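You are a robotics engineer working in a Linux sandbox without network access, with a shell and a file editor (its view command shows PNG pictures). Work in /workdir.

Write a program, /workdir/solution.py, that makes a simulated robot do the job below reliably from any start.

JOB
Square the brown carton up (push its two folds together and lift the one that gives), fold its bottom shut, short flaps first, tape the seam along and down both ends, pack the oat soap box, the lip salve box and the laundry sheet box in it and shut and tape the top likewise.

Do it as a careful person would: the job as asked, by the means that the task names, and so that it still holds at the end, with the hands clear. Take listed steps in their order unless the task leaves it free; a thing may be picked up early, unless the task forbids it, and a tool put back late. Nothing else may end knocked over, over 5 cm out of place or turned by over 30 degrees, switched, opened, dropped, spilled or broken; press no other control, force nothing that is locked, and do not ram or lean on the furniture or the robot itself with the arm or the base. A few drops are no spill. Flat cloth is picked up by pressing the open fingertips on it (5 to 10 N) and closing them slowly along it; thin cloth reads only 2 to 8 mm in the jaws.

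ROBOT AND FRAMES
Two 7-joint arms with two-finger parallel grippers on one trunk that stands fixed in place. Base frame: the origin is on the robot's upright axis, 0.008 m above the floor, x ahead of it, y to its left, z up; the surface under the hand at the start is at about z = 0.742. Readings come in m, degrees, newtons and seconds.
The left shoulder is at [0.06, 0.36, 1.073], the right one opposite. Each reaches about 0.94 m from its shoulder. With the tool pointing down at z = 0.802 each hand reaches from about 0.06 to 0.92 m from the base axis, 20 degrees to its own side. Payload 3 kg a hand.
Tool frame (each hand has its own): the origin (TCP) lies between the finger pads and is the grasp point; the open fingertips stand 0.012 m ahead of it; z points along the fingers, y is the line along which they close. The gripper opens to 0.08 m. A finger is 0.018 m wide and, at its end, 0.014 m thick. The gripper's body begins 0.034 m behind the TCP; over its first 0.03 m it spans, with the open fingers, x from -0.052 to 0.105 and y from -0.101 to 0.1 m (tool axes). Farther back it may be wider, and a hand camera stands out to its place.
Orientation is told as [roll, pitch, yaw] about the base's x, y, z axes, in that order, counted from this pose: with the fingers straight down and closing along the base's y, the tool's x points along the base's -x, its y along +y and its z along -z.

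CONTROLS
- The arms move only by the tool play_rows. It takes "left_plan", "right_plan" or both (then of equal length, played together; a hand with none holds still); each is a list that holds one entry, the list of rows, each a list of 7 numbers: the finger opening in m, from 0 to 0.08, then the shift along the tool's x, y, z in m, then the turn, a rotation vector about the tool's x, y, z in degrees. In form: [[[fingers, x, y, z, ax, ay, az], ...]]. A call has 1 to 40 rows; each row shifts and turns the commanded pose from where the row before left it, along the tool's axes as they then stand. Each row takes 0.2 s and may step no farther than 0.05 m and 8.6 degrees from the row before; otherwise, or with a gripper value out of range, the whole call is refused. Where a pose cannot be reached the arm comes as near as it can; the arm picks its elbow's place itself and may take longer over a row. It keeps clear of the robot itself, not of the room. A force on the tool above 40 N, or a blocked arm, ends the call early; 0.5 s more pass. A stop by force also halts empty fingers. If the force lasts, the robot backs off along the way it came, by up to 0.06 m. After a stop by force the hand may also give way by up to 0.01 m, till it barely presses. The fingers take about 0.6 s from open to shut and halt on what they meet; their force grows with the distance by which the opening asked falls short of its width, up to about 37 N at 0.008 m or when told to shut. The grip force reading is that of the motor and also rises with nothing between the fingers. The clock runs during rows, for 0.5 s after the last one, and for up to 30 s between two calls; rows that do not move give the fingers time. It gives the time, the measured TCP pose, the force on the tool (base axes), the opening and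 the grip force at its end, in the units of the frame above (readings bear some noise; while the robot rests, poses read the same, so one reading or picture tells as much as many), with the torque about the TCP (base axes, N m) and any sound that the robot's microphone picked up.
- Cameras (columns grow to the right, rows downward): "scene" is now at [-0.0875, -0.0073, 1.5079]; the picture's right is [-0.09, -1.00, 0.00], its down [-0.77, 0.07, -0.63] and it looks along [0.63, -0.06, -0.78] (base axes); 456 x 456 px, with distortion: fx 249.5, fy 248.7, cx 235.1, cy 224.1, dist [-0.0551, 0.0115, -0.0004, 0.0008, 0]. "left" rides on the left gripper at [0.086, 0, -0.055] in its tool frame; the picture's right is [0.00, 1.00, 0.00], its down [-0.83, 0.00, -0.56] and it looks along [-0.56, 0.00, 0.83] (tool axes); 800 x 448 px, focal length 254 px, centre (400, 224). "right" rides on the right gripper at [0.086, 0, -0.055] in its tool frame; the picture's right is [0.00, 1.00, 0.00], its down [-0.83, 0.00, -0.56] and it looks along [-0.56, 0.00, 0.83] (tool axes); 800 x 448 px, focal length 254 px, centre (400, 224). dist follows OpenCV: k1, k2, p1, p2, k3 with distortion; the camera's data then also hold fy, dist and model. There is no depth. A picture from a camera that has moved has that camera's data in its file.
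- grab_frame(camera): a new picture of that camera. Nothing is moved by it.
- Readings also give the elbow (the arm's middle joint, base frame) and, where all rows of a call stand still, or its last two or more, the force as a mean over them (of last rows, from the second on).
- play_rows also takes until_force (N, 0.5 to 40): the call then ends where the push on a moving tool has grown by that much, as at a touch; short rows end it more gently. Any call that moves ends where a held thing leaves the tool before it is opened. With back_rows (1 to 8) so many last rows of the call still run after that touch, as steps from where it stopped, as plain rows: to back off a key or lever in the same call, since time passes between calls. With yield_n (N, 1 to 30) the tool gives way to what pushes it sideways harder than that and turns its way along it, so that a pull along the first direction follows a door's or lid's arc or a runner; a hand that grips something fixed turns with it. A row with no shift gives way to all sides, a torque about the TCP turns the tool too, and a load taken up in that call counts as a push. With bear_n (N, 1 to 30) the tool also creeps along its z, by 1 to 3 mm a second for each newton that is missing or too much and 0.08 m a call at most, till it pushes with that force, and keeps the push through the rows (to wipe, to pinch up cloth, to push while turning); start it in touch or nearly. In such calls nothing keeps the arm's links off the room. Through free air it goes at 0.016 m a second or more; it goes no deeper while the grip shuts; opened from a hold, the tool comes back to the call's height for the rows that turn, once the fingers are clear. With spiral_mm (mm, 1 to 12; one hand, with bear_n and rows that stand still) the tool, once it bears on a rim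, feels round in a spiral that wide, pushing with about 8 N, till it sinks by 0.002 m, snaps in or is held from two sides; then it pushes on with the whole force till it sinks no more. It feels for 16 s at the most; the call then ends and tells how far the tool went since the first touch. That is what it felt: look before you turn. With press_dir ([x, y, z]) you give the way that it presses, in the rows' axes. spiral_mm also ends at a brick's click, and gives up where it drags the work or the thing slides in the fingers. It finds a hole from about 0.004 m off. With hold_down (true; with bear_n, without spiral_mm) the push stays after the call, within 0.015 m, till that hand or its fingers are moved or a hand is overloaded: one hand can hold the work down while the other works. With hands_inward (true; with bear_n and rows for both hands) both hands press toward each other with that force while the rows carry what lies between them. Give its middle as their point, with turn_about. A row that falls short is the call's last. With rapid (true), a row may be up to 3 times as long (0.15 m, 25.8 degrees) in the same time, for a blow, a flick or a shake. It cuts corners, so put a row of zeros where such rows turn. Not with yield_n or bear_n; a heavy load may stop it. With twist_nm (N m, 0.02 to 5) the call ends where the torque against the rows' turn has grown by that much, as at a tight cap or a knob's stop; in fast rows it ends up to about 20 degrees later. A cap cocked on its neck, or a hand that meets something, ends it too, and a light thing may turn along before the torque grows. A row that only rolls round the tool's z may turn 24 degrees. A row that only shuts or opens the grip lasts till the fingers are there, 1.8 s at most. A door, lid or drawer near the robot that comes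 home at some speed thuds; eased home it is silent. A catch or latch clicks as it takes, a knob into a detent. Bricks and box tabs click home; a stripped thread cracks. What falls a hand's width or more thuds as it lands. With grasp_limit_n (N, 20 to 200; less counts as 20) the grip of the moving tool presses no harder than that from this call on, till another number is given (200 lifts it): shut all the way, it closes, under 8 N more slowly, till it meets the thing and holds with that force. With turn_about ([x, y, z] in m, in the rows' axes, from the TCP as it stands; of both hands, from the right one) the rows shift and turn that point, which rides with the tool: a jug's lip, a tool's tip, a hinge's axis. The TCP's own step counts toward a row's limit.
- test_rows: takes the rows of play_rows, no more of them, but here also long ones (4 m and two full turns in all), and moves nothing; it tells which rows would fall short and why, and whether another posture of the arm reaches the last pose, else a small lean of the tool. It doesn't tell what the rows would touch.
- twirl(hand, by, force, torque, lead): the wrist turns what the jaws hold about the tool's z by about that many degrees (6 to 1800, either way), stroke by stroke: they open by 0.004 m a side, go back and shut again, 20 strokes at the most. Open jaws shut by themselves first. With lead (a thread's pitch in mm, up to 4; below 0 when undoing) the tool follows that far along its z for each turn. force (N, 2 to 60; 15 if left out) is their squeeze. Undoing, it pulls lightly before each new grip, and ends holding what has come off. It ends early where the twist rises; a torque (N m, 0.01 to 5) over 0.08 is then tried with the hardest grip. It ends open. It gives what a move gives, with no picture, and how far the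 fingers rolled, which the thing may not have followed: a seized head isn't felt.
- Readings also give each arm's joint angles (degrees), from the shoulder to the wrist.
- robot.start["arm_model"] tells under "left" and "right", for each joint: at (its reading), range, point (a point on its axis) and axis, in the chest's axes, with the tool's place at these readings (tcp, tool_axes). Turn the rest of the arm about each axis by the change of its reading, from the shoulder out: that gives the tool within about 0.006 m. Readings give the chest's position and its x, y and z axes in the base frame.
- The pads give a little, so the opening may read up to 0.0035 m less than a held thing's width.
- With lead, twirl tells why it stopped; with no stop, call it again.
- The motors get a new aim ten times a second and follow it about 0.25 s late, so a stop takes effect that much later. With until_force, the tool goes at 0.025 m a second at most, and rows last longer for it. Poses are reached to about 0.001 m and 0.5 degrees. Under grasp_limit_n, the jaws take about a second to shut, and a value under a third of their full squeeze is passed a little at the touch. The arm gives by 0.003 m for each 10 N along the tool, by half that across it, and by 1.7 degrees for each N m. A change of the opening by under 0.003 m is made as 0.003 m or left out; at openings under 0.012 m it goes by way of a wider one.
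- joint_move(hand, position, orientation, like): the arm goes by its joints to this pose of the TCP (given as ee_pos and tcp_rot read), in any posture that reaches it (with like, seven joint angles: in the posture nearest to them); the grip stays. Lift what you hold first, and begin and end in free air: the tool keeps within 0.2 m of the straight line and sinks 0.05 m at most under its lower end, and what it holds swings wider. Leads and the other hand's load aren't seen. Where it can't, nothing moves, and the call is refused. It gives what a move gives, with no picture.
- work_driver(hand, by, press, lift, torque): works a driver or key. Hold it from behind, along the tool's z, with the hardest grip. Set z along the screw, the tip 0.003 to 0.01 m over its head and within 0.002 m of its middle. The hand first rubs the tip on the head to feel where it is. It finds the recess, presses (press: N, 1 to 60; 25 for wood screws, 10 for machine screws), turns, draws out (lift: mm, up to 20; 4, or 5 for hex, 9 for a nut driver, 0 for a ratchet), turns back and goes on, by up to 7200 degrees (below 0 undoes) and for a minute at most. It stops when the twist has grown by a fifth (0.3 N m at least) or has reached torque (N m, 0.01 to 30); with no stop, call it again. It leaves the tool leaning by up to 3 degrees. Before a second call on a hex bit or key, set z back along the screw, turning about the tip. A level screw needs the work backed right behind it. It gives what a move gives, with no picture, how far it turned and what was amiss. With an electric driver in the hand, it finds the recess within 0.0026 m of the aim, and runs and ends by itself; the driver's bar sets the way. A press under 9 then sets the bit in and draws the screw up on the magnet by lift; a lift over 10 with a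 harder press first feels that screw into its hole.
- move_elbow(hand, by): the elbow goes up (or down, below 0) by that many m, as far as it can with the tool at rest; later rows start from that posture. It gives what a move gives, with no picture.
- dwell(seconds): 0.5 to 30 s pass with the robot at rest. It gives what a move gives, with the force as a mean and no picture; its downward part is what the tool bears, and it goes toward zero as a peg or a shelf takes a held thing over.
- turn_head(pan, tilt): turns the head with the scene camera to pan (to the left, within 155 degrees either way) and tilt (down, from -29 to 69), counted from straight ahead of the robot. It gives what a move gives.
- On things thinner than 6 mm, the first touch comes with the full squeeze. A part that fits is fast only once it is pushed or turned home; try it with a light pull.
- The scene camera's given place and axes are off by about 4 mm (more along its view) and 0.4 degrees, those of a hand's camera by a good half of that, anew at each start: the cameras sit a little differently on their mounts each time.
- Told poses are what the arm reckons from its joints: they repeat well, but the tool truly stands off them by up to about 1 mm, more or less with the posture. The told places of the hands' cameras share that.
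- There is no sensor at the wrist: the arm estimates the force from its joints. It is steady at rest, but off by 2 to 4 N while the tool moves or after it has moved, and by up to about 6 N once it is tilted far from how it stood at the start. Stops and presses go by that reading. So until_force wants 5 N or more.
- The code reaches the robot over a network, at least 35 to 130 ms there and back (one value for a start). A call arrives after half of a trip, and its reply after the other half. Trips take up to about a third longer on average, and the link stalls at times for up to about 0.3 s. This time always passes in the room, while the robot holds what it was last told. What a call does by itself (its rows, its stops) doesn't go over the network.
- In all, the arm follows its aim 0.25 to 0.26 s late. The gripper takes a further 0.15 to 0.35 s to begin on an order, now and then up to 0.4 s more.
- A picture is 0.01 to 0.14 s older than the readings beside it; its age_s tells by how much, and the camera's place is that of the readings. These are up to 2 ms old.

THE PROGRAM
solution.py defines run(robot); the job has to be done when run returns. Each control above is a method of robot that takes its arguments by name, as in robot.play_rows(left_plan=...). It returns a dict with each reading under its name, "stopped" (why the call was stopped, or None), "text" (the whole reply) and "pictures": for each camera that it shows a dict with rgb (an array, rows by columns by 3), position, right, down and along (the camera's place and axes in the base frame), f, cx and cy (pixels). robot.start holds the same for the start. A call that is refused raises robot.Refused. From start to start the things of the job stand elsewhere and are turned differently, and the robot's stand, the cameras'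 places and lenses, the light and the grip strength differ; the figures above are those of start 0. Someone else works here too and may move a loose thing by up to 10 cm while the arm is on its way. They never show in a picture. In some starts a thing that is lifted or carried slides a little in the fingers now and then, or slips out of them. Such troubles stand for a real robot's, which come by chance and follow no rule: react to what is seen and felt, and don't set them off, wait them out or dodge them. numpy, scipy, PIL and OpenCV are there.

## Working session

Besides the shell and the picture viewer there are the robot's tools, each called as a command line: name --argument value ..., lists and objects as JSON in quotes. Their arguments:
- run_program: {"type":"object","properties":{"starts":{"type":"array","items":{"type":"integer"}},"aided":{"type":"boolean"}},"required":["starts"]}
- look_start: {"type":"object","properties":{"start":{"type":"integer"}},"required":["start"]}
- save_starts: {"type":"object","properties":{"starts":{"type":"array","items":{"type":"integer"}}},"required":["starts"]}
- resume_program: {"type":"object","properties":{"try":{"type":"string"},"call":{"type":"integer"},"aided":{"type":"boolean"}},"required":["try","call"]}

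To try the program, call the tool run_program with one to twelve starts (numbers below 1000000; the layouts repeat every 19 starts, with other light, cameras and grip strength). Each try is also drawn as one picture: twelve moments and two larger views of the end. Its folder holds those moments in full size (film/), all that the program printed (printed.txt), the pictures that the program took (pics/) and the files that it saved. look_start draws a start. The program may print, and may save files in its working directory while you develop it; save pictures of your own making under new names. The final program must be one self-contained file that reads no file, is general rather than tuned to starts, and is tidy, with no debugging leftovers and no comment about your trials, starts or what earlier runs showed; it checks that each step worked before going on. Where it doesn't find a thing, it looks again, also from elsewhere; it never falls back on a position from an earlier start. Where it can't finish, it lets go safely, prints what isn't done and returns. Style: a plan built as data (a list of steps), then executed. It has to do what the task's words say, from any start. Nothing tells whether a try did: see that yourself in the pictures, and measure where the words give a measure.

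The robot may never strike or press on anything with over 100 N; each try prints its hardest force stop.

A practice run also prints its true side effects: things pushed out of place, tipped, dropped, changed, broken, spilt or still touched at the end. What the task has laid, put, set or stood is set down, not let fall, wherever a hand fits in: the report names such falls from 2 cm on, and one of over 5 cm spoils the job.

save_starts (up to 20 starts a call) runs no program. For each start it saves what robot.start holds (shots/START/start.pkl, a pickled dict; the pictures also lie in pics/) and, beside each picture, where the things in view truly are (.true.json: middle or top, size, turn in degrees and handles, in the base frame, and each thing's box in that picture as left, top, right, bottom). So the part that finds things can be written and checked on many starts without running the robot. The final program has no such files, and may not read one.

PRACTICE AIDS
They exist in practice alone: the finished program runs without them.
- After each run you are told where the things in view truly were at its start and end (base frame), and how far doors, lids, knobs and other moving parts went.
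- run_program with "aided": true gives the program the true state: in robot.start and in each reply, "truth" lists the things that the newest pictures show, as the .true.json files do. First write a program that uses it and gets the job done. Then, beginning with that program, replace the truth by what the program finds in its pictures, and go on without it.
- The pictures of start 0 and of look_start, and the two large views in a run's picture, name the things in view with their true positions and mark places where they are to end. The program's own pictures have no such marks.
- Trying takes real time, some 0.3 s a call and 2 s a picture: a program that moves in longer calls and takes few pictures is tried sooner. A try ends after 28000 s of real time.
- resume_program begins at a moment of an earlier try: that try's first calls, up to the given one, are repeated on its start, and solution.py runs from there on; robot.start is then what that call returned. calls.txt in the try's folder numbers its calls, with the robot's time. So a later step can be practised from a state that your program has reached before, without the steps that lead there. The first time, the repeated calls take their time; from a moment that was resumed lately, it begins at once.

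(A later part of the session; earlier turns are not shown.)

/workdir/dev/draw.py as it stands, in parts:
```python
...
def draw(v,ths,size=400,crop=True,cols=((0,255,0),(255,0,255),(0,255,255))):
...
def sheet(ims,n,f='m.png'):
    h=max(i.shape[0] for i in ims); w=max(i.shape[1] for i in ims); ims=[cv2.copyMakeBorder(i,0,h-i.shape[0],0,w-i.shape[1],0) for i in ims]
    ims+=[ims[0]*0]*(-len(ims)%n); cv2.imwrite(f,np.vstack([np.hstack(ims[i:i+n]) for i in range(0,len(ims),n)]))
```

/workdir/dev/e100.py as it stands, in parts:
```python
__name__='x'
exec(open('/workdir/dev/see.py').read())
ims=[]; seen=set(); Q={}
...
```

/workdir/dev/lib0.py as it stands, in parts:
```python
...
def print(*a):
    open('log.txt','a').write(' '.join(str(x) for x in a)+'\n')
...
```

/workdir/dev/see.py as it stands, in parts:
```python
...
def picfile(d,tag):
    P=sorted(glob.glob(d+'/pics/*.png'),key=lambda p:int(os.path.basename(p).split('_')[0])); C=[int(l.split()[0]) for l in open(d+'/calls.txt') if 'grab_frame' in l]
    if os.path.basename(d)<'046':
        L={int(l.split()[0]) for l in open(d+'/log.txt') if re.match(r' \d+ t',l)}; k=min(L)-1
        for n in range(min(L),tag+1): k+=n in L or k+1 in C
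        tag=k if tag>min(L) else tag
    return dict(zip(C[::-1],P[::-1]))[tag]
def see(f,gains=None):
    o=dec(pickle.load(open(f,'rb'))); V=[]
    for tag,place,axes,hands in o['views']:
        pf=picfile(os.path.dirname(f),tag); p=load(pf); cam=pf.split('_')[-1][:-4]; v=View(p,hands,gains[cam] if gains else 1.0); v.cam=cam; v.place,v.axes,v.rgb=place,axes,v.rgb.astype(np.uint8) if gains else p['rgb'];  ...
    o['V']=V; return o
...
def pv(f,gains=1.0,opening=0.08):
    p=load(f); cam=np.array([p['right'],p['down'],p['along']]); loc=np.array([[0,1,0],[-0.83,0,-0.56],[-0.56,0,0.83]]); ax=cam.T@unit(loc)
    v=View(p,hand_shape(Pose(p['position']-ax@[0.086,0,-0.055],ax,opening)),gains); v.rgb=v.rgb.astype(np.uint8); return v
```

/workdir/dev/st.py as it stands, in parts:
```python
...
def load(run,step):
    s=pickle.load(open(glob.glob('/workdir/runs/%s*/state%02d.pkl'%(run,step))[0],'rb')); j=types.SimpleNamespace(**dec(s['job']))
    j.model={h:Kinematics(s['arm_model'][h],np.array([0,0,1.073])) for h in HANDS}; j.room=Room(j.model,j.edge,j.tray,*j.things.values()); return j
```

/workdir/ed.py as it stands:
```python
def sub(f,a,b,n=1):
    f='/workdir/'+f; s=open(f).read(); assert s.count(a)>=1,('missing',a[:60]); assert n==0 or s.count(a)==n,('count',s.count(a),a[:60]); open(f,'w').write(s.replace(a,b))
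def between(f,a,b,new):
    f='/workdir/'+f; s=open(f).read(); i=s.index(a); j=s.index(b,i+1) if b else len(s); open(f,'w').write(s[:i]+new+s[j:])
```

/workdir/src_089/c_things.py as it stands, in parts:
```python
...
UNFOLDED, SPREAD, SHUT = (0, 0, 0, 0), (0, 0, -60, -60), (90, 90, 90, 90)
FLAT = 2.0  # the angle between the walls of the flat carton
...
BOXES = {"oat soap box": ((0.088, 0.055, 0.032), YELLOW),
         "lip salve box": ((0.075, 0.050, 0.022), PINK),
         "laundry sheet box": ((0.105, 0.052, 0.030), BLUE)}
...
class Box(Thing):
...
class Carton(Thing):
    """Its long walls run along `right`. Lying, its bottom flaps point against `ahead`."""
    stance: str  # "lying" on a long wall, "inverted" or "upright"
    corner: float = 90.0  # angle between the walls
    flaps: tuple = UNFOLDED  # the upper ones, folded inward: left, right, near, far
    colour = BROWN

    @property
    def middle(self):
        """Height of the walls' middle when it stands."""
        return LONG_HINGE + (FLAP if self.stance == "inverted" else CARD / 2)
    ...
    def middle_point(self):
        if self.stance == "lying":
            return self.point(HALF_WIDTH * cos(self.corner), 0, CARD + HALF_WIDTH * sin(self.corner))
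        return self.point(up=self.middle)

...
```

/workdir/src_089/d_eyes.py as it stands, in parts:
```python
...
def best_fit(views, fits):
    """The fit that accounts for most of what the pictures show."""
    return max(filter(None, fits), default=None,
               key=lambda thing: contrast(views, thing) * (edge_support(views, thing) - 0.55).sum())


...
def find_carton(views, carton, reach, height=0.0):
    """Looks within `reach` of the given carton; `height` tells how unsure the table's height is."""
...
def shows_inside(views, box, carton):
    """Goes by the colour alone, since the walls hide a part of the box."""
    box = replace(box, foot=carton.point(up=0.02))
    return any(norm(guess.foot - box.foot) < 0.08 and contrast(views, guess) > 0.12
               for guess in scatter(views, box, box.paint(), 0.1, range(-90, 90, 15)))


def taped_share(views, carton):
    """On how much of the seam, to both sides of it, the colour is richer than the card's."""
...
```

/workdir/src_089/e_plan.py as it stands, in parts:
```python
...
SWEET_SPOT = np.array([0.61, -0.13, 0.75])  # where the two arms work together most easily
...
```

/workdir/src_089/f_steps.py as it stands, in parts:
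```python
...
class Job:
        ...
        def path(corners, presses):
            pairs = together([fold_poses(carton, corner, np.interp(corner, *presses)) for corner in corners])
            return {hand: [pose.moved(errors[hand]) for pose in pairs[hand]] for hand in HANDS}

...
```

run_program --starts '[1012,1020,1021,1022,1023,1024,1025,1026,1027,1028,1029]'

```text
start 1012: the program ran to its end; ended at 946 s after 478 calls; force stops 0; side effects: none; picture: runs/089_start1012/film.png
truly, at the start (base frame, m): brown carton middle [0.559, -0.047, 0.759], turned -98.0 degrees; oat soap box middle [0.609, 0.208, 0.778], turned 47.0 degrees; brown carton inside top [0.515, -0.041, 0.836], turned -98.0 degrees; lip salve box middle [0.551, 0.269, 0.773], turned 38.0 degrees; laundry sheet box middle [0.496, 0.328, 0.777], turned 45.0 degrees; toiletries tray middle [0.554, 0.266, 0.763], turned 43.0 degrees; brown carton front top flap middle [0.647, -0.06, 0.759], turned to 0.0 degrees (shut 90.0, open 0.0); brown carton left top flap middle [0.648, -0.024, 0.766], turned to 0.0 degrees (shut 90.0, open 0.0); brown carton back top flap middle [0.625, -0.208, 0.769], turned to 0.0 degrees (shut 90.0, open 0.0); brown carton left wall middle [0.564, -0.012, 0.766], turned to 2.0 degrees (shut 90.0, open 0.0); brown carton back wall middle [0.537, -0.195, 0.769], turned to 178.0 degrees (shut 90.0, open 0.0); brown carton front bottom flap middle [0.471, -0.034, 0.759], turned to 0.0 degrees (shut 90.0, open 0.0); brown carton left bottom flap middle [0.48, 0.0, 0.766], turned to 0.0 degrees (shut 90.0, open 0.0); brown carton back bottom flap middle [0.45, -0.183, 0.769], turned to 0.0 degrees (shut 90.0, open 0.0); carton leaflet middle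 [0.923, -0.048, 0.89], turned -95.0 degrees; red tape gun middle [0.587, -0.444, 0.787], turned -13.0 degrees
truly, at the end (base frame, m): brown carton middle [0.55, -0.223, 0.81], turned -150.0 degrees; toiletries tray middle [0.554, 0.266, 0.763], turned 43.0 degrees; red tape gun middle [0.589, -0.444, 0.787], turned -13.0 degrees; brown carton right top flap middle [0.445, -0.193, 0.857], turned to 90.0 degrees (shut 90.0, open 0.0); brown carton front top flap middle [0.531, -0.19, 0.861], turned to 90.3 degrees (shut 90.0, open 0.0); brown carton right wall middle [0.412, -0.214, 0.81], turned to 87.4 degrees (shut 90.0, open 0.0)
truly, parts that move: brown carton front top flap turns from 90 (shut) to 0 (open) degrees: 0 at the start, -101.9 to 90.3 on the way, 90.3 at the end; brown carton left top flap turns from 90 (shut) to 0 (open) degrees: 0 at the start, 0 to 144.4 on the way, 90 at the end; brown carton back top flap turns from 90 (shut) to 0 (open) degrees: 0 at the start, -102.2 to 90.3 on the way, 90.3 at the end; brown carton left wall turns from 90 (shut) to 0 (open) degrees: 2 at the start, 2 to 133.7 on the way, 87.4 at the end; brown carton back wall turns from 90 (shut) to 0 (open) degrees: 178 at the start, 46.3 to 178 on the way, 92.6 at the end; brown carton front bottom flap turns from 90 (shut) to 0 (open) degrees: 0 at the start, -0.5 to 90.3 on the way, 90 at the end; brown carton left bottom flap turns from 90 (shut) to 0 (open) degrees: 0 at the start, 0 to 144.6 on the way, 89.7 at the end; brown carton back bottom flap turns from 90 (shut) to 0 (open) degrees: 0 at the start, -0.9 to 90.3 on the way, 90 at the end

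start 1020: the program ran to its end; ended at 1013 s after 512 calls; force stops 0; side effects: none; picture: runs/089_start1020/film.png
truly, at the start (base frame, m): brown carton middle [0.707, -0.277, 0.753], turned -109.0 degrees; oat soap box middle [0.794, -0.029, 0.771], turned 61.0 degrees; brown carton inside top [0.665, -0.262, 0.83], turned -109.0 degrees; lip salve box middle [0.723, 0.016, 0.766], turned 52.0 degrees; laundry sheet box middle [0.656, 0.059, 0.77], turned 59.0 degrees; brown carton back bottom flap middle [0.575, -0.39, 0.762], turned to 0.0 degrees (shut 90.0, open 0.0); brown carton back wall middle [0.659, -0.419, 0.762], turned to 178.0 degrees (shut 90.0, open 0.0); brown carton front bottom flap middle [0.623, -0.248, 0.753], turned to 0.0 degrees (shut 90.0, open 0.0); brown carton left bottom flap middle [0.638, -0.216, 0.759], turned to 0.0 degrees (shut 90.0, open 0.0); brown carton back top flap middle [0.744, -0.447, 0.762], turned to 0.0 degrees (shut 90.0, open 0.0); brown carton left wall middle [0.719, -0.243, 0.759], turned to 2.0 degrees (shut 90.0, open 0.0); brown carton front top flap middle [0.792, -0.305, 0.753], turned to 0.0 degrees (shut 90.0, open 0.0); red tape gun middle [0.639, -0.671, 0.78], turned -14.0 degrees; brown carton left top flap middle [0.799, -0.27, 0.759], turned to 0.0 degrees (shut 90.0, open 0.0)
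truly, at the end (base frame, m): brown carton middle [0.622, -0.326, 0.803], turned -170.0 degrees; brown carton right top flap middle [0.533, -0.262, 0.85], turned to 90.0 degrees (shut 90.0, open 0.0); brown carton front top flap middle [0.615, -0.288, 0.854], turned to 90.3 degrees (shut 90.0, open 0.0); brown carton right wall middle [0.495, -0.27, 0.803], turned to 87.5 degrees (shut 90.0, open 0.0); brown carton back top flap middle [0.596, -0.213, 0.854], turned to 90.3 degrees (shut 90.0, open 0.0); brown carton left top flap middle [0.678, -0.239, 0.85], turned to 90.0 degrees (shut 90.0, open 0.0); red tape gun middle [0.644, -0.672, 0.78], turned -13.0 degrees
truly, parts that move: brown carton back bottom flap turns from 90 (shut) to 0 (open) degrees: 0 at the start, -0.3 to 90.3 on the way, 90 at the end; brown carton back wall turns from 90 (shut) to 0 (open) degrees: 178 at the start, 46.1 to 178 on the way, 92.5 at the end; brown carton front bottom flap turns from 90 (shut) to 0 (open) degrees: 0 at the start, 0 to 90.3 on the way, 90 at the end; brown carton left bottom flap turns from 90 (shut) to 0 (open) degrees: 0 at the start, 0 to 144.4 on the way, 89.7 at the end; brown carton back top flap turns from 90 (shut) to 0 (open) degrees: 0 at the start, -102.6 to 90.3 on the way, 90.3 at the end; brown carton left wall turns from 90 (shut) to 0 (open) degrees: 2 at the start, 2 to 133.9 on the way, 87.5 at the end; brown carton front top flap turns from 90 (shut) to 0 (open) degrees: 0 at the start, -101.3 to 90.3 on the way, 90.3 at the end; brown carton left top flap turns from 90 (shut) to 0 (open) degrees: 0 at the start, 0 to 141.2 on the way, 90 at the end
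Could not tape the top's seam along and down both ends: stopped in row 5 (right hand): the held thing left the tool; the commanded pose is now the measured one

start 1021: the program ran to its end; ended at 991 s after 497 calls; force stops 0; side effects: none; picture: runs/089_start1021/film.png
truly, at the start (base frame, m): brown carton middle [0.608, -0.033, 0.743], turned -98.0 degrees; oat soap box middle [0.643, 0.22, 0.761], turned 59.0 degrees; brown carton inside top [0.563, -0.027, 0.819], turned -98.0 degrees; lip salve box middle [0.574, 0.269, 0.756], turned 50.0 degrees; laundry sheet box middle [0.509, 0.315, 0.76], turned 57.0 degrees; brown carton back bottom flap middle [0.499, -0.169, 0.752], turned to 0.0 degrees (shut 90.0, open 0.0); brown carton back wall middle [0.587, -0.181, 0.752], turned to 178.0 degrees (shut 90.0, open 0.0); brown carton front bottom flap middle [0.52, -0.021, 0.743], turned to 0.0 degrees (shut 90.0, open 0.0); brown carton left bottom flap middle [0.528, 0.014, 0.749], turned to 0.0 degrees (shut 90.0, open 0.0); brown carton left wall middle [0.612, 0.002, 0.749], turned to 2.0 degrees (shut 90.0, open 0.0); brown carton back top flap middle [0.675, -0.193, 0.752], turned to 0.0 degrees (shut 90.0, open 0.0); toiletries tray middle [0.578, 0.267, 0.746], turned 55.0 degrees; brown carton front top flap middle [0.696, -0.045, 0.743], turned to 0.0 degrees (shut 90.0, open 0.0); brown carton left top flap middle [0.697, -0.01, 0.749], turned to 0.0 degrees (shut 90.0, open 0.0); orange t-shirt middle [0.89, 0.434, 0.777], its own corners (two of the hem, then the upper outer ends) [[0.9, 0.355, 0.746], [0.887, 0.426, 0.746], [0.985, 0.489, 0.746], [0.817, 0.374, 0.746]], the middle of its top edge [0.908, 0.519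, 0.75], 21% lying open
truly, at the end (base frame, m): brown carton middle [0.631, -0.164, 0.793], turned -160.0 degrees; toiletries tray middle [0.578, 0.267, 0.746], turned 55.0 degrees; red tape gun middle [0.628, -0.459, 0.77], turned -11.0 degrees; brown carton back top flap middle [0.587, -0.057, 0.844], turned to 90.3 degrees (shut 90.0, open 0.0); brown carton back wall middle [0.574, -0.021, 0.793], turned to 91.8 degrees (shut 90.0, open 0.0)
truly, parts that move: brown carton back bottom flap turns from 90 (shut) to 0 (open) degrees: 0 at the start, -1 to 90.3 on the way, 90 at the end; brown carton back wall turns from 90 (shut) to 0 (open) degrees: 178 at the start, 46 to 178 on the way, 91.8 at the end; brown carton front bottom flap turns from 90 (shut) to 0 (open) degrees: 0 at the start, -0.1 to 90.3 on the way, 90 at the end; brown carton left bottom flap turns from 90 (shut) to 0 (open) degrees: 0 at the start, 0 to 142.1 on the way, 89.7 at the end; brown carton left wall turns from 90 (shut) to 0 (open) degrees: 2 at the start, 2 to 134 on the way, 88.2 at the end; brown carton back top flap turns from 90 (shut) to 0 (open) degrees: 0 at the start, -101.6 to 90.3 on the way, 90.3 at the end; brown carton front top flap turns from 90 (shut) to 0 (open) degrees: 0 at the start, -102.2 to 90.3 on the way, 90.3 at the end; brown carton left top flap turns from 90 (shut) to 0 (open) degrees: 0 at the start, 0 to 146.2 on the way, 90 at the end

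start 1022: the program ran to its end; ended at 1047 s after 517 calls; force stops 0; side effects: none; picture: runs/089_start1022/film.png
truly, at the start (base frame, m): brown carton middle [0.691, -0.191, 0.76], turned -99.0 degrees; oat soap box middle [0.608, 0.09, 0.778], turned -75.0 degrees; brown carton inside top [0.647, -0.184, 0.836], turned -99.0 degrees; lip salve box middle [0.69, 0.106, 0.773], turned -84.0 degrees; laundry sheet box middle [0.769, 0.12, 0.777], turned -77.0 degrees; brown carton back bottom flap middle [0.581, -0.325, 0.769], turned to 0.0 degrees (shut 90.0, open 0.0); brown carton right bottom flap middle [0.579, -0.36, 0.762], turned to -0.0 degrees (shut 90.0, open 0.0); brown carton back wall middle [0.669, -0.339, 0.769], turned to 178.0 degrees (shut 90.0, open 0.0); toiletries tray middle [0.686, 0.105, 0.763], turned -79.0 degrees; brown carton back top flap middle [0.756, -0.352, 0.769], turned to 0.0 degrees (shut 90.0, open 0.0); brown carton front bottom flap middle [0.604, -0.177, 0.76], turned to 0.0 degrees (shut 90.0, open 0.0); brown carton left bottom flap middle [0.613, -0.143, 0.766], turned to 0.0 degrees (shut 90.0, open 0.0); brown carton left wall middle [0.697, -0.156, 0.766], turned to 2.0 degrees (shut 90.0, open 0.0); brown carton front top flap middle [0.779, -0.204, 0.76], turned to 0.0 degrees (shut 90.0, open 0.0); brown carton left top flap middle [0.781, -0.169, 0.766], turned to 0.0 degrees (shut 90.0, open 0.0)
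truly, at the end (base frame, m): brown carton middle [0.671, -0.264, 0.81], turned -170.0 degrees; brown carton right top flap middle [0.582, -0.201, 0.857], turned to 90.0 degrees (shut 90.0, open 0.0); brown carton right wall middle [0.545, -0.208, 0.81], turned to 88.0 degrees (shut 90.0, open 0.0); brown carton front top flap middle [0.664, -0.227, 0.861], turned to 90.3 degrees (shut 90.0, open 0.0)
truly, parts that move: brown carton back bottom flap turns from 90 (shut) to 0 (open) degrees: 0 at the start, -1.5 to 90.3 on the way, 90 at the end; brown carton right bottom flap turns from 90 (shut) to 0 (open) degrees: -0 at the start, -0 to 144.4 on the way, 89.7 at the end; brown carton back wall turns from 90 (shut) to 0 (open) degrees: 178 at the start, 46.3 to 178 on the way, 92 at the end; brown carton back top flap turns from 90 (shut) to 0 (open) degrees: 0 at the start, -103.3 to 90.3 on the way, 90.3 at the end; brown carton front bottom flap turns from 90 (shut) to 0 (open) degrees: 0 at the start, -1.5 to 90.4 on the way, 90 at the end; brown carton left bottom flap turns from 90 (shut) to 0 (open) degrees: 0 at the start, 0 to 144.4 on the way, 89.7 at the end; brown carton left wall turns from 90 (shut) to 0 (open) degrees: 2 at the start, 2 to 133.7 on the way, 88 at the end; brown carton front top flap turns from 90 (shut) to 0 (open) degrees: 0 at the start, -102.4 to 90.4 on the way, 90.3 at the end

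start 1023: the program ran to its end; ended at 977 s after 494 calls; force stops 0; side effects: none; picture: runs/089_start1023/film.png
truly, at the start (base frame, m): brown carton middle [0.672, -0.286, 0.756], turned -100.0 degrees; oat soap box middle [0.649, -0.081, 0.774], turned 14.0 degrees; brown carton inside top [0.628, -0.278, 0.832], turned -100.0 degrees; lip salve box middle [0.634, 0.002, 0.769], turned 5.0 degrees; laundry sheet box middle [0.621, 0.08, 0.773], turned 12.0 degrees; brown carton back bottom flap middle [0.559, -0.418, 0.765], turned to 0.0 degrees (shut 90.0, open 0.0); brown carton back wall middle [0.647, -0.433, 0.765], turned to 178.0 degrees (shut 90.0, open 0.0); brown carton front bottom flap middle [0.585, -0.271, 0.756], turned to 0.0 degrees (shut 90.0, open 0.0); toiletries tray middle [0.635, -0.002, 0.759], turned 10.0 degrees; brown carton left bottom flap middle [0.594, -0.237, 0.762], turned to 0.0 degrees (shut 90.0, open 0.0); brown carton back top flap middle [0.734, -0.448, 0.765], turned to 0.0 degrees (shut 90.0, open 0.0); brown carton left wall middle [0.678, -0.251, 0.762], turned to 2.0 degrees (shut 90.0, open 0.0); brown carton front top flap middle [0.76, -0.3, 0.756], turned to 0.0 degrees (shut 90.0, open 0.0); brown carton left top flap middle [0.762, -0.265, 0.762], turned to 0.0 degrees (shut 90.0, open 0.0); red tape gun middle [0.693, -0.686, 0.783], turned 2.0 degrees
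truly, at the end (base frame, m): brown carton middle [0.608, -0.363, 0.806], turned -170.0 degrees; brown carton right top flap middle [0.519, -0.299, 0.853], turned to 90.0 degrees (shut 90.0, open 0.0); brown carton front top flap middle [0.601, -0.325, 0.857], turned to 90.3 degrees (shut 90.0, open 0.0); brown carton right wall middle [0.482, -0.307, 0.806], turned to 87.9 degrees (shut 90.0, open 0.0); brown carton back top flap middle [0.583, -0.25, 0.857], turned to 90.3 degrees (shut 90.0, open 0.0); brown carton left top flap middle [0.665, -0.276, 0.853], turned to 90.0 degrees (shut 90.0, open 0.0); brown carton back wall middle [0.576, -0.212, 0.806], turned to 92.1 degrees (shut 90.0, open 0.0)
truly, parts that move: brown carton back bottom flap turns from 90 (shut) to 0 (open) degrees: 0 at the start, -1.5 to 90.3 on the way, 90 at the end; brown carton back wall turns from 90 (shut) to 0 (open) degrees: 178 at the start, 45.8 to 178 on the way, 92.1 at the end; brown carton front bottom flap turns from 90 (shut) to 0 (open) degrees: 0 at the start, -1.5 to 90.4 on the way, 90 at the end; brown carton left bottom flap turns from 90 (shut) to 0 (open) degrees: 0 at the start, 0 to 142.4 on the way, 89.7 at the end; brown carton back top flap turns from 90 (shut) to 0 (open) degrees: 0 at the start, -101.2 to 90.3 on the way, 90.3 at the end; brown carton left wall turns from 90 (shut) to 0 (open) degrees: 2 at the start, 2 to 134.2 on the way, 87.9 at the end; brown carton front top flap turns from 90 (shut) to 0 (open) degrees: 0 at the start, -101.7 to 90.4 on the way, 90.3 at the end; brown carton left top flap turns from 90 (shut) to 0 (open) degrees: 0 at the start, 0 to 143.7 on the way, 90 at the end

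start 1024: the program ran to its end; ended at 879 s after 450 calls; force stops 0; side effects: none; picture: runs/089_start1024/film.png
truly, at the start (base frame, m): brown carton middle [0.553, -0.18, 0.75], turned -61.0 degrees; oat soap box middle [0.641, 0.201, 0.768], turned -175.0 degrees; brown carton inside top [0.514, -0.201, 0.827], turned -61.0 degrees; lip salve box middle [0.643, 0.118, 0.763], turned 176.0 degrees; laundry sheet box middle [0.645, 0.038, 0.767], turned -177.0 degrees; brown carton front bottom flap middle [0.475, -0.222, 0.75], turned to 0.0 degrees (shut 90.0, open 0.0); toiletries tray middle [0.643, 0.122, 0.753], turned -179.0 degrees; brown carton back bottom flap middle [0.547, -0.354, 0.759], turned to 0.0 degrees (shut 90.0, open 0.0); brown carton left bottom flap middle [0.462, -0.189, 0.756], turned to 0.0 degrees (shut 90.0, open 0.0); brown carton back wall middle [0.625, -0.311, 0.759], turned to 178.0 degrees (shut 90.0, open 0.0); brown carton left wall middle [0.536, -0.149, 0.756], turned to 2.0 degrees (shut 90.0, open 0.0); brown carton front top flap middle [0.631, -0.137, 0.75], turned to 0.0 degrees (shut 90.0, open 0.0); brown carton left top flap middle [0.611, -0.108, 0.756], turned to 0.0 degrees (shut 90.0, open 0.0); brown carton back top flap middle [0.703, -0.269, 0.759], turned to 0.0 degrees (shut 90.0, open 0.0); orange t-shirt middle [0.918, 0.257, 0.784], its own corners (two of the hem, then the upper outer ends) [[0.923, 0.177, 0.754], [0.914, 0.25, 0.754], [1.016, 0.306, 0.753], [0.841, 0.201, 0.753]], the middle of its top edge [0.94, 0.341, 0.757], 21% lying open; washing tub middle [0.927, 0.254, 0.783], turned -90.0 degrees
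truly, at the end (base frame, m): brown carton middle [0.577, -0.319, 0.801], turned -160.0 degrees; brown carton right top flap middle [0.479, -0.272, 0.847], turned to 90.0 degrees (shut 90.0, open 0.0); brown carton front top flap middle [0.564, -0.283, 0.851], turned to 90.3 degrees (shut 90.0, open 0.0); brown carton right wall middle [0.444, -0.285, 0.801], turned to 88.4 degrees (shut 90.0, open 0.0); brown carton back top flap middle [0.533, -0.212, 0.851], turned to 90.3 degrees (shut 90.0, open 0.0); red tape gun middle [0.643, -0.604, 0.777], turned 17.0 degrees; brown carton left top flap middle [0.618, -0.223, 0.847], turned to 90.0 degrees (shut 90.0, open 0.0); toiletries tray middle [0.643, 0.122, 0.753], turned -179.0 degrees
truly, parts that move: brown carton front bottom flap turns from 90 (shut) to 0 (open) degrees: 0 at the start, 0 to 90.3 on the way, 90 at the end; brown carton back bottom flap turns from 90 (shut) to 0 (open) degrees: 0 at the start, -0.2 to 90.3 on the way, 90 at the end; brown carton left bottom flap turns from 90 (shut) to 0 (open) degrees: 0 at the start, 0 to 142.8 on the way, 89.7 at the end; brown carton back wall turns from 90 (shut) to 0 (open) degrees: 178 at the start, 46.1 to 178 on the way, 91.6 at the end; brown carton left wall turns from 90 (shut) to 0 (open) degrees: 2 at the start, 2 to 133.9 on the way, 88.4 at the end; brown carton front top flap turns from 90 (shut) to 0 (open) degrees: 0 at the start, -103 to 90.3 on the way, 90.3 at the end; brown carton left top flap turns from 90 (shut) to 0 (open) degrees: 0 at the start, 0 to 142.4 on the way, 90 at the end; brown carton back top flap turns from 90 (shut) to 0 (open) degrees: 0 at the start, -101.7 to 90.3 on the way, 90.3 at the end

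start 1025: the program ran to its end; ended at 939 s after 466 calls; force stops 0; side effects: none; picture: runs/089_start1025/film.png
truly, at the start (base frame, m): brown carton middle [0.559, -0.207, 0.746], turned -59.0 degrees; oat soap box middle [0.503, 0.209, 0.764], turned -131.0 degrees; brown carton inside top [0.521, -0.23, 0.823], turned -59.0 degrees; lip salve box middle [0.562, 0.149, 0.759], turned -140.0 degrees; laundry sheet box middle [0.619, 0.093, 0.763], turned -133.0 degrees; toiletries tray middle [0.559, 0.152, 0.749], turned -135.0 degrees; brown carton left bottom flap middle [0.468, -0.221, 0.753], turned to 0.0 degrees (shut 90.0, open 0.0); brown carton front bottom flap middle [0.483, -0.253, 0.746], turned to 0.0 degrees (shut 90.0, open 0.0); brown carton left wall middle [0.541, -0.177, 0.753], turned to 2.0 degrees (shut 90.0, open 0.0); brown carton back bottom flap middle [0.56, -0.382, 0.755], turned to 0.0 degrees (shut 90.0, open 0.0); brown carton back wall middle [0.636, -0.336, 0.755], turned to 178.0 degrees (shut 90.0, open 0.0); brown carton left top flap middle [0.613, -0.133, 0.753], turned to 0.0 degrees (shut 90.0, open 0.0); brown carton front top flap middle [0.635, -0.161, 0.746], turned to 0.0 degrees (shut 90.0, open 0.0); orange t-shirt middle [0.877, 0.28, 0.78], its own corners (two of the hem, then the upper outer ends) [[0.887, 0.201, 0.75], [0.874, 0.273, 0.75], [0.972, 0.335, 0.75], [0.804, 0.22, 0.75]], the middle of its top edge [0.894, 0.365, 0.754], 21% lying open; washing tub middle [0.886, 0.277, 0.779], turned -86.0 degrees; brown carton back top flap middle [0.712, -0.29, 0.755], turned to 0.0 degrees (shut 90.0, open 0.0)
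truly, at the end (base frame, m): brown carton middle [0.619, -0.228, 0.797], turned -160.0 degrees; toiletries tray middle [0.56, 0.152, 0.749], turned -135.0 degrees; brown carton right top flap middle [0.52, -0.181, 0.844], turned to 90.0 degrees (shut 90.0, open 0.0); brown carton front top flap middle [0.606, -0.192, 0.847], turned to 90.3 degrees (shut 90.0, open 0.0); red tape gun middle [0.695, -0.522, 0.773], turned -2.0 degrees; brown carton right wall middle [0.484, -0.196, 0.797], turned to 87.4 degrees (shut 90.0, open 0.0)
truly, parts that move: brown carton left bottom flap turns from 90 (shut) to 0 (open) degrees: 0 at the start, 0 to 144.9 on the way, 89.7 at the end; brown carton front bottom flap turns from 90 (shut) to 0 (open) degrees: 0 at the start, -0.4 to 90.3 on the way, 90 at the end; brown carton left wall turns from 90 (shut) to 0 (open) degrees: 2 at the start, 2 to 133.8 on the way, 87.4 at the end; brown carton back bottom flap turns from 90 (shut) to 0 (open) degrees: 0 at the start, -0.7 to 90.3 on the way, 90 at the end; brown carton back wall turns from 90 (shut) to 0 (open) degrees: 178 at the start, 46.2 to 178 on the way, 92.6 at the end; brown carton left top flap turns from 90 (shut) to 0 (open) degrees: 0 at the start, 0 to 144.7 on the way, 90 at the end; brown carton front top flap turns from 90 (shut) to 0 (open) degrees: 0 at the start, -101.7 to 90.4 on the way, 90.3 at the end; brown carton back top flap turns from 90 (shut) to 0 (open) degrees: 0 at the start, -102.1 to 90.3 on the way, 90.3 at the end

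start 1026: the program ran to its end; ended at 939 s after 470 calls; force stops 0; side effects: none; picture: runs/089_start1026/film.png
truly, at the start (base frame, m): brown carton middle [0.635, -0.165, 0.744], turned -86.0 degrees; oat soap box middle [0.562, 0.257, 0.762], turned -156.0 degrees; brown carton inside top [0.59, -0.168, 0.821], turned -86.0 degrees; lip salve box middle [0.592, 0.178, 0.757], turned -165.0 degrees; laundry sheet box middle [0.619, 0.103, 0.761], turned -158.0 degrees; brown carton back wall middle [0.646, -0.314, 0.753], turned to 178.0 degrees (shut 90.0, open 0.0); brown carton back top flap middle [0.735, -0.307, 0.753], turned to 0.0 degrees (shut 90.0, open 0.0); brown carton back bottom flap middle [0.558, -0.321, 0.753], turned to 0.0 degrees (shut 90.0, open 0.0); brown carton left wall middle [0.632, -0.13, 0.751], turned to 2.0 degrees (shut 90.0, open 0.0); brown carton front top flap middle [0.724, -0.158, 0.744], turned to 0.0 degrees (shut 90.0, open 0.0); brown carton front bottom flap middle [0.546, -0.171, 0.744], turned to 0.0 degrees (shut 90.0, open 0.0); brown carton left top flap middle [0.717, -0.123, 0.751], turned to 0.0 degrees (shut 90.0, open 0.0); brown carton left bottom flap middle [0.548, -0.136, 0.751], turned to 0.0 degrees (shut 90.0, open 0.0); toiletries tray middle [0.59, 0.182, 0.747], turned -160.0 degrees; carton leaflet middle [1.0, -0.207, 0.875], turned -89.0 degrees; red tape gun middle [0.753, -0.576, 0.771], turned 2.0 degrees
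truly, at the end (base frame, m): brown carton middle [0.661, -0.274, 0.795], turned -170.0 degrees; toiletries tray middle [0.59, 0.182, 0.747], turned -160.0 degrees; brown carton right top flap middle [0.573, -0.211, 0.841], turned to 90.0 degrees (shut 90.0, open 0.0); brown carton front top flap middle [0.654, -0.237, 0.845], turned to 90.3 degrees (shut 90.0, open 0.0); brown carton right wall middle [0.535, -0.218, 0.795], turned to 88.2 degrees (shut 90.0, open 0.0)
truly, parts that move: brown carton back wall turns from 90 (shut) to 0 (open) degrees: 178 at the start, 46.2 to 178 on the way, 91.8 at the end; brown carton back top flap turns from 90 (shut) to 0 (open) degrees: 0 at the start, -101.4 to 90.3 on the way, 90.2 at the end; brown carton back bottom flap turns from 90 (shut) to 0 (open) degrees: 0 at the start, -0.3 to 90.3 on the way, 90 at the end; brown carton left wall turns from 90 (shut) to 0 (open) degrees: 2 at the start, 2 to 133.8 on the way, 88.2 at the end; brown carton front top flap turns from 90 (shut) to 0 (open) degrees: 0 at the start, -102.6 to 90.3 on the way, 90.3 at the end; brown carton front bottom flap turns from 90 (shut) to 0 (open) degrees: 0 at the start, 0 to 90.4 on the way, 90 at the end; brown carton left top flap turns from 90 (shut) to 0 (open) degrees: 0 at the start, 0 to 141.8 on the way, 90 at the end; brown carton left bottom flap turns from 90 (shut) to 0 (open) degrees: 0 at the start, 0 to 143.9 on the way, 89.7 at the end

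start 1027: the program ran to its end; ended at 1048 s after 497 calls; force stops 0; side effects: none; picture: runs/089_start1027/film.png
truly, at the start (base frame, m): brown carton middle [0.622, -0.04, 0.761], turned -107.0 degrees; oat soap box middle [0.616, 0.213, 0.78], turned 71.0 degrees; brown carton inside top [0.58, -0.026, 0.838], turned -107.0 degrees; lip salve box middle [0.539, 0.246, 0.775], turned 62.0 degrees; laundry sheet box middle [0.466, 0.277, 0.779], turned 69.0 degrees; brown carton back top flap middle [0.663, -0.209, 0.77], turned to 0.0 degrees (shut 90.0, open 0.0); brown carton back wall middle [0.578, -0.183, 0.77], turned to 178.0 degrees (shut 90.0, open 0.0); brown carton front top flap middle [0.707, -0.066, 0.761], turned to 0.0 degrees (shut 90.0, open 0.0); brown carton left top flap middle [0.714, -0.031, 0.768], turned to 0.0 degrees (shut 90.0, open 0.0); brown carton left wall middle [0.633, -0.006, 0.768], turned to 2.0 degrees (shut 90.0, open 0.0); brown carton back bottom flap middle [0.493, -0.156, 0.77], turned to 0.0 degrees (shut 90.0, open 0.0); brown carton front bottom flap middle [0.538, -0.013, 0.761], turned to 0.0 degrees (shut 90.0, open 0.0); brown carton left bottom flap middle [0.552, 0.019, 0.768], turned to 0.0 degrees (shut 90.0, open 0.0); toiletries tray middle [0.543, 0.244, 0.765], turned 67.0 degrees; carton leaflet middle [0.948, -0.066, 0.892], turned -95.0 degrees; red tape gun middle [0.684, -0.465, 0.789], turned -10.0 degrees
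truly, at the end (base frame, m): brown carton middle [0.66, -0.099, 0.812], turned -180.0 degrees; toiletries tray middle [0.543, 0.244, 0.765], turned 67.0 degrees; brown carton right top flap middle [0.583, -0.021, 0.859], turned to 90.0 degrees (shut 90.0, open 0.0); brown carton back top flap middle [0.654, 0.017, 0.862], turned to 90.3 degrees (shut 90.0, open 0.0); red tape gun middle [0.686, -0.467, 0.789], turned -9.0 degrees; brown carton back wall middle [0.654, 0.055, 0.812], turned to 92.4 degrees (shut 90.0, open 0.0); brown carton right wall middle [0.545, -0.022, 0.812], turned to 87.6 degrees (shut 90.0, open 0.0)
truly, parts that move: brown carton back top flap turns from 90 (shut) to 0 (open) degrees: 0 at the start, -102.9 to 90.3 on the way, 90.3 at the end; brown carton back wall turns from 90 (shut) to 0 (open) degrees: 178 at the start, 46.5 to 178 on the way, 92.4 at the end; brown carton front top flap turns from 90 (shut) to 0 (open) degrees: 0 at the start, -101.9 to 90.3 on the way, 90.3 at the end; brown carton left top flap turns from 90 (shut) to 0 (open) degrees: 0 at the start, 0 to 143.6 on the way, 90 at the end; brown carton left wall turns from 90 (shut) to 0 (open) degrees: 2 at the start, 2 to 133.5 on the way, 87.6 at the end; brown carton back bottom flap turns from 90 (shut) to 0 (open) degrees: 0 at the start, -1.5 to 90.3 on the way, 90 at the end; brown carton front bottom flap turns from 90 (shut) to 0 (open) degrees: 0 at the start, -1.5 to 90.3 on the way, 90 at the end; brown carton left bottom flap turns from 90 (shut) to 0 (open) degrees: 0 at the start, 0 to 144.9 on the way, 89.7 at the end

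start 1028: the program ran to its end; ended at 978 s after 464 calls; force stops 0; side effects: none; picture: runs/089_start1028/film.png
truly, at the start (base frame, m): brown carton middle [0.562, -0.277, 0.759], turned -85.0 degrees; oat soap box middle [0.535, 0.166, 0.777], turned -148.0 degrees; brown carton inside top [0.517, -0.281, 0.836], turned -85.0 degrees; lip salve box middle [0.575, 0.092, 0.772], turned -157.0 degrees; laundry sheet box middle [0.613, 0.022, 0.776], turned -150.0 degrees; brown carton back wall middle [0.575, -0.426, 0.768], turned to 178.0 degrees (shut 90.0, open 0.0); brown carton back bottom flap middle [0.486, -0.434, 0.768], turned to 0.0 degrees (shut 90.0, open 0.0); brown carton back top flap middle [0.663, -0.418, 0.768], turned to 0.0 degrees (shut 90.0, open 0.0); brown carton front bottom flap middle [0.473, -0.285, 0.759], turned to 0.0 degrees (shut 90.0, open 0.0); brown carton left wall middle [0.559, -0.242, 0.766], turned to 2.0 degrees (shut 90.0, open 0.0); brown carton left bottom flap middle [0.474, -0.249, 0.766], turned to 0.0 degrees (shut 90.0, open 0.0); brown carton front top flap middle [0.65, -0.269, 0.759], turned to 0.0 degrees (shut 90.0, open 0.0); brown carton left top flap middle [0.643, -0.234, 0.766], turned to 0.0 degrees (shut 90.0, open 0.0); toiletries tray middle [0.573, 0.096, 0.762], turned -152.0 degrees; red tape gun middle [0.594, -0.64, 0.786], turned 9.0 degrees; carton leaflet middle [0.885, -0.277, 0.89], turned -103.0 degrees
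truly, at the end (base frame, m): brown carton middle [0.586, -0.338, 0.81], turned -170.0 degrees; brown carton right top flap middle [0.498, -0.275, 0.857], turned to 90.0 degrees (shut 90.0, open 0.0); brown carton front top flap middle [0.579, -0.301, 0.86], turned to 90.3 degrees (shut 90.0, open 0.0); brown carton right wall middle [0.46, -0.282, 0.81], turned to 88.4 degrees (shut 90.0, open 0.0); brown carton back top flap middle [0.562, -0.225, 0.86], turned to 90.3 degrees (shut 90.0, open 0.0); red tape gun middle [0.594, -0.64, 0.786], turned 10.0 degrees; brown carton left top flap middle [0.643, -0.251, 0.857], turned to 90.0 degrees (shut 90.0, open 0.0); toiletries tray middle [0.573, 0.096, 0.762], turned -152.0 degrees
truly, parts that move: brown carton back wall turns from 90 (shut) to 0 (open) degrees: 178 at the start, 45.9 to 178 on the way, 91.6 at the end; brown carton back bottom flap turns from 90 (shut) to 0 (open) degrees: 0 at the start, -0.3 to 90.3 on the way, 90 at the end; brown carton back top flap turns from 90 (shut) to 0 (open) degrees: 0 at the start, -102.4 to 90.3 on the way, 90.3 at the end; brown carton front bottom flap turns from 90 (shut) to 0 (open) degrees: 0 at the start, 0 to 90.3 on the way, 90 at the end; brown carton left wall turns from 90 (shut) to 0 (open) degrees: 2 at the start, 2 to 134.1 on the way, 88.4 at the end; brown carton left bottom flap turns from 90 (shut) to 0 (open) degrees: 0 at the start, 0 to 143.2 on the way, 89.7 at the end; brown carton front top flap turns from 90 (shut) to 0 (open) degrees: 0 at the start, -102.4 to 90.3 on the way, 90.3 at the end; brown carton left top flap turns from 90 (shut) to 0 (open) degrees: 0 at the start, 0 to 146.9 on the way, 90 at the end

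start 1029: the program ran to its end; ended at 908 s after 464 calls; force stops 0; side effects: none; picture: runs/089_start1029/film.png
truly, at the start (base frame, m): brown carton middle [0.717, -0.083, 0.745], turned -78.0 degrees; oat soap box middle [0.715, 0.175, 0.763], turned 25.0 degrees; brown carton inside top [0.674, -0.093, 0.822], turned -78.0 degrees; lip salve box middle [0.685, 0.254, 0.758], turned 16.0 degrees; laundry sheet box middle [0.657, 0.329, 0.762], turned 23.0 degrees; brown carton back bottom flap middle [0.661, -0.248, 0.754], turned to 0.0 degrees (shut 90.0, open 0.0); brown carton back wall middle [0.748, -0.23, 0.754], turned to 178.0 degrees (shut 90.0, open 0.0); toiletries tray middle [0.687, 0.25, 0.748], turned 21.0 degrees; brown carton front bottom flap middle [0.63, -0.102, 0.745], turned to 0.0 degrees (shut 90.0, open 0.0); brown carton left bottom flap middle [0.627, -0.067, 0.751], turned to 0.0 degrees (shut 90.0, open 0.0); brown carton back top flap middle [0.835, -0.212, 0.754], turned to 0.0 degrees (shut 90.0, open 0.0); brown carton left wall middle [0.71, -0.049, 0.751], turned to 2.0 degrees (shut 90.0, open 0.0); brown carton front top flap middle [0.804, -0.065, 0.745], turned to 0.0 degrees (shut 90.0, open 0.0); brown carton left top flap middle [0.793, -0.031, 0.751], turned to 0.0 degrees (shut 90.0, open 0.0); red tape gun middle [0.751, -0.524, 0.772], turned -3.0 degrees
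truly, at the end (base frame, m): brown carton middle [0.65, -0.148, 0.796], turned -160.0 degrees; toiletries tray middle [0.687, 0.25, 0.748], turned 21.0 degrees; brown carton back top flap middle [0.605, -0.042, 0.846], turned to 90.3 degrees (shut 90.0, open 0.0); brown carton back wall middle [0.592, -0.006, 0.796], turned to 92.3 degrees (shut 90.0, open 0.0)
truly, parts that move: brown carton back bottom flap turns from 90 (shut) to 0 (open) degrees: 0 at the start, -1.5 to 90.3 on the way, 90 at the end; brown carton back wall turns from 90 (shut) to 0 (open) degrees: 178 at the start, 46.5 to 178 on the way, 92.3 at the end; brown carton front bottom flap turns from 90 (shut) to 0 (open) degrees: 0 at the start, -1.2 to 90.3 on the way, 90 at the end; brown carton left bottom flap turns from 90 (shut) to 0 (open) degrees: 0 at the start, 0 to 144.3 on the way, 89.7 at the end; brown carton back top flap turns from 90 (shut) to 0 (open) degrees: 0 at the start, -102.3 to 90.3 on the way, 90.3 at the end; brown carton left wall turns from 90 (shut) to 0 (open) degrees: 2 at the start, 2 to 133.5 on the way, 87.7 at the end; brown carton front top flap turns from 90 (shut) to 0 (open) degrees: 0 at the start, -102.2 to 90.3 on the way, 90.3 at the end; brown carton left top flap turns from 90 (shut) to 0 (open) degrees: 0 at the start, 0 to 144.7 on the way, 90 at the end
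```

```bash
cd /workdir && cat > dev/e101.py <<'E'
import sys
__name__='x'
exec(open('/workdir/dev/see.py').read())
rows=[]
for s in sys.argv[2:]:
    d='/workdir/runs/089_start'+s; num=lambda p:int(os.path.basename(p).split('_')[0])
    P=sorted(glob.glob(d+'/pics/*.png'),key=num); pairs=[(a,b) for a,b in zip(P,P[1:]) if 'left' in a and 'right' in b and 0<num(b)-num(a)<3]
    V=[pv(f) for f in pairs[0]]; z=(find_carton(V,Carton(SWEET_SPOT,0.0,'lying',FLAT),0.45,0.02) or find_carton([pv(f) for f in pairs[1]],Carton(SWEET_SPOT,0.0,'lying',FLAT),0.45,0.02)).foot[2]
    after=[p for p in pairs if num(p[0])-num(P[P.index(p[0])-1])>60]
    row=[]
    for pair,stance in ((after[0],'inverted'),(pairs[-1],'upright')):
        V=[pv(f) for f in pair]; c=find_carton(V,Carton(np.array([0.6,-0.15,z]),-80.0,stance,90.0,SHUT),0.3)
        print(s,stance,os.path.basename(pair[0]),'share',taped_share(V,c))
        row+=[draw(v,[c],250,cols=()) for v in V]
    e=cv2.imread(sorted(glob.glob(d+'/film/*.png'))[-1]); p=load(d+'/pics/000_scene.png'); l=np.array([p['right'],p['down'],p['along']])@(c.middle_point()-p['position']); u=(np.array([p['cx'],p['cy']])+p['f']*l[:2]/l[2])*400/456+[120,0]; u=u.astype(int)
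    row.append(cv2.resize(e[u[1]-45:u[1]+45,u[0]-45:u[0]+45],(250,250),interpolation=cv2.INTER_CUBIC))
    best=None
    for pair in pairs[pairs.index(after[0])+1:-1]:
        v=pv(pair[0])
        if v.place[2]<z+0.42: continue
        k=find_carton([v,pv(pair[1])],Carton(np.array([0.6,-0.15,z]),0.0,'upright',90.0,SPREAD),0.3)
        if k and shows_inside([v],Box(k.foot,0.0,BOXES['laundry sheet box'][0],'laundry sheet box'),k): best=draw(v,[k],250,cols=()); break
    row.insert(2,best if best is not None else row[0]*0)
    cv2.putText(row[0],s,(5,18),0,0.6,(0,0,255),2); rows+=row
sheet(rows,6,sys.argv[1])
E
(OMP_NUM_THREADS=1 python3 dev/e101.py m1.png 1020 1021 1022 1023 1024 > o1.txt 2>&1 &) ; OMP_NUM_THREADS=1 timeout 560 python3 dev/e101.py m2.png 1025 1026 1027 1028 1029 1012 > o2.txt 2>&1; cat o1.txt o2.txt; ls -la m1.png m2.png
```

```text
1020 inverted 234_left.png share 1.0
1020 upright 562_left.png share 1.0
1021 inverted 234_left.png share 1.0
1021 upright 546_left.png share 1.0
1022 inverted 233_left.png share 1.0
1022 upright 567_left.png share 1.0
1023 inverted 249_left.png share 1.0
1023 upright 541_left.png share 1.0
Traceback (most recent call last):
  File "/workdir/dev/e101.py", line 13, in <module>
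    print(s,stance,os.path.basename(pair[0]),'share',taped_share(V,c))
                                                     ~~~~~~~~~~~^^^^^
  File "/workdir/src/d_eyes.py", line 288, in taped_share
    points = np.array([[carton.point(along, across, carton.lid) for along in np.linspace(-0.104, 0.104, 12)]
                        ^^^^^^^^^^^^
AttributeError: 'NoneType' object has no attribute 'point'
1025 inverted 270_left.png share 1.0
1025 upright 516_left.png share 1.0
1026 inverted 236_left.png share 1.0
1026 upright 517_left.png share 1.0
1027 inverted 266_left.png share 1.0
1027 upright 547_left.png share 1.0
1028 inverted 234_left.png share 1.0
1028 upright 513_left.png share 1.0
1029 inverted 249_left.png share 1.0
1029 upright 513_left.png share 1.0
1012 inverted 237_left.png share 1.0
1012 upright 527_left.png share 1.0
-rw-r--r-- 1 agent agent 2312823 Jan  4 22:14 m2.png
ls: cannot access 'm1.png': No such file or directory
```

```bash
cd /workdir && ls runs/089_start1024/pics/*.png | sed 's/.*\///;s/.png//' | tr '\n' ' '; python3 - <<'E'
from ed import *
sub('dev/e101.py','''c=find_carton(V,Carton(np.array([0.6,-0.15,z]),-80.0,stance,90.0,SHUT),0.3)
''','''c=best_fit(V,[find_carton(V,Carton(np.array([0.58,y,z]),h,stance,90.0,SHUT),0.3) for y,h in ((-0.15,-80.0),(-0.3,0.0),(0.0,60.0))])
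        if c is None: print(s,stance,pair,z); c=Carton(np.array([0.58,-0.2,z]),0.0,stance,90.0,SHUT)
''')
E
OMP_NUM_THREADS=1 timeout 560 python3 dev/e101.py m1.png 1020 1021 1022 1023 1024
```

```text
000_left 000_right 000_scene 004_left 005_right 006_left 008_right 012_left 013_right 019_left 027_left 028_right 033_left 034_right 042_left 043_right 046_left 047_right 053_left 054_right 075_left 076_right 081_left 082_right 097_left 098_right 103_left 104_right 114_left 115_right 120_left 121_right 129_left 130_right 135_left 136_right 145_left 146_right 151_left 152_right 160_left 161_right 165_left 167_right 169_left 170_right 173_right 249_left 250_right 255_left 256_right 262_left 263_right 267_left 268_right 279_left 280_right 285_left 286_right 293_left 294_right 299_left 300_right 308_left 309_right 314_left 319_left 320_right 330_left 331_right 335_right 340_left 341_right 351_left 352_right 356_right 362_left 363_right 372_left 373_right 377_left 378_right 386_left 387_right 391_left 392_right 401_left 402_right 406_left 407_right 413_left 414_right 419_left 420_right 422_left 423_right 426_right 497_left 498_right 1020 inverted 234_left.png share 1.0
1020 upright 562_left.png share 1.0
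1021 inverted 234_left.png share 1.0
1021 upright 546_left.png share 1.0
1022 inverted 233_left.png share 1.0
1022 upright 567_left.png share 1.0
1023 inverted 249_left.png share 1.0
1023 upright 541_left.png share 1.0
1024 inverted ('/workdir/runs/089_start1024/pics/249_left.png', '/workdir/runs/089_start1024/pics/250_right.png') 0.7443420056266465
1024 inverted 249_left.png share 0.0
1024 upright 497_left.png share 1.0
```

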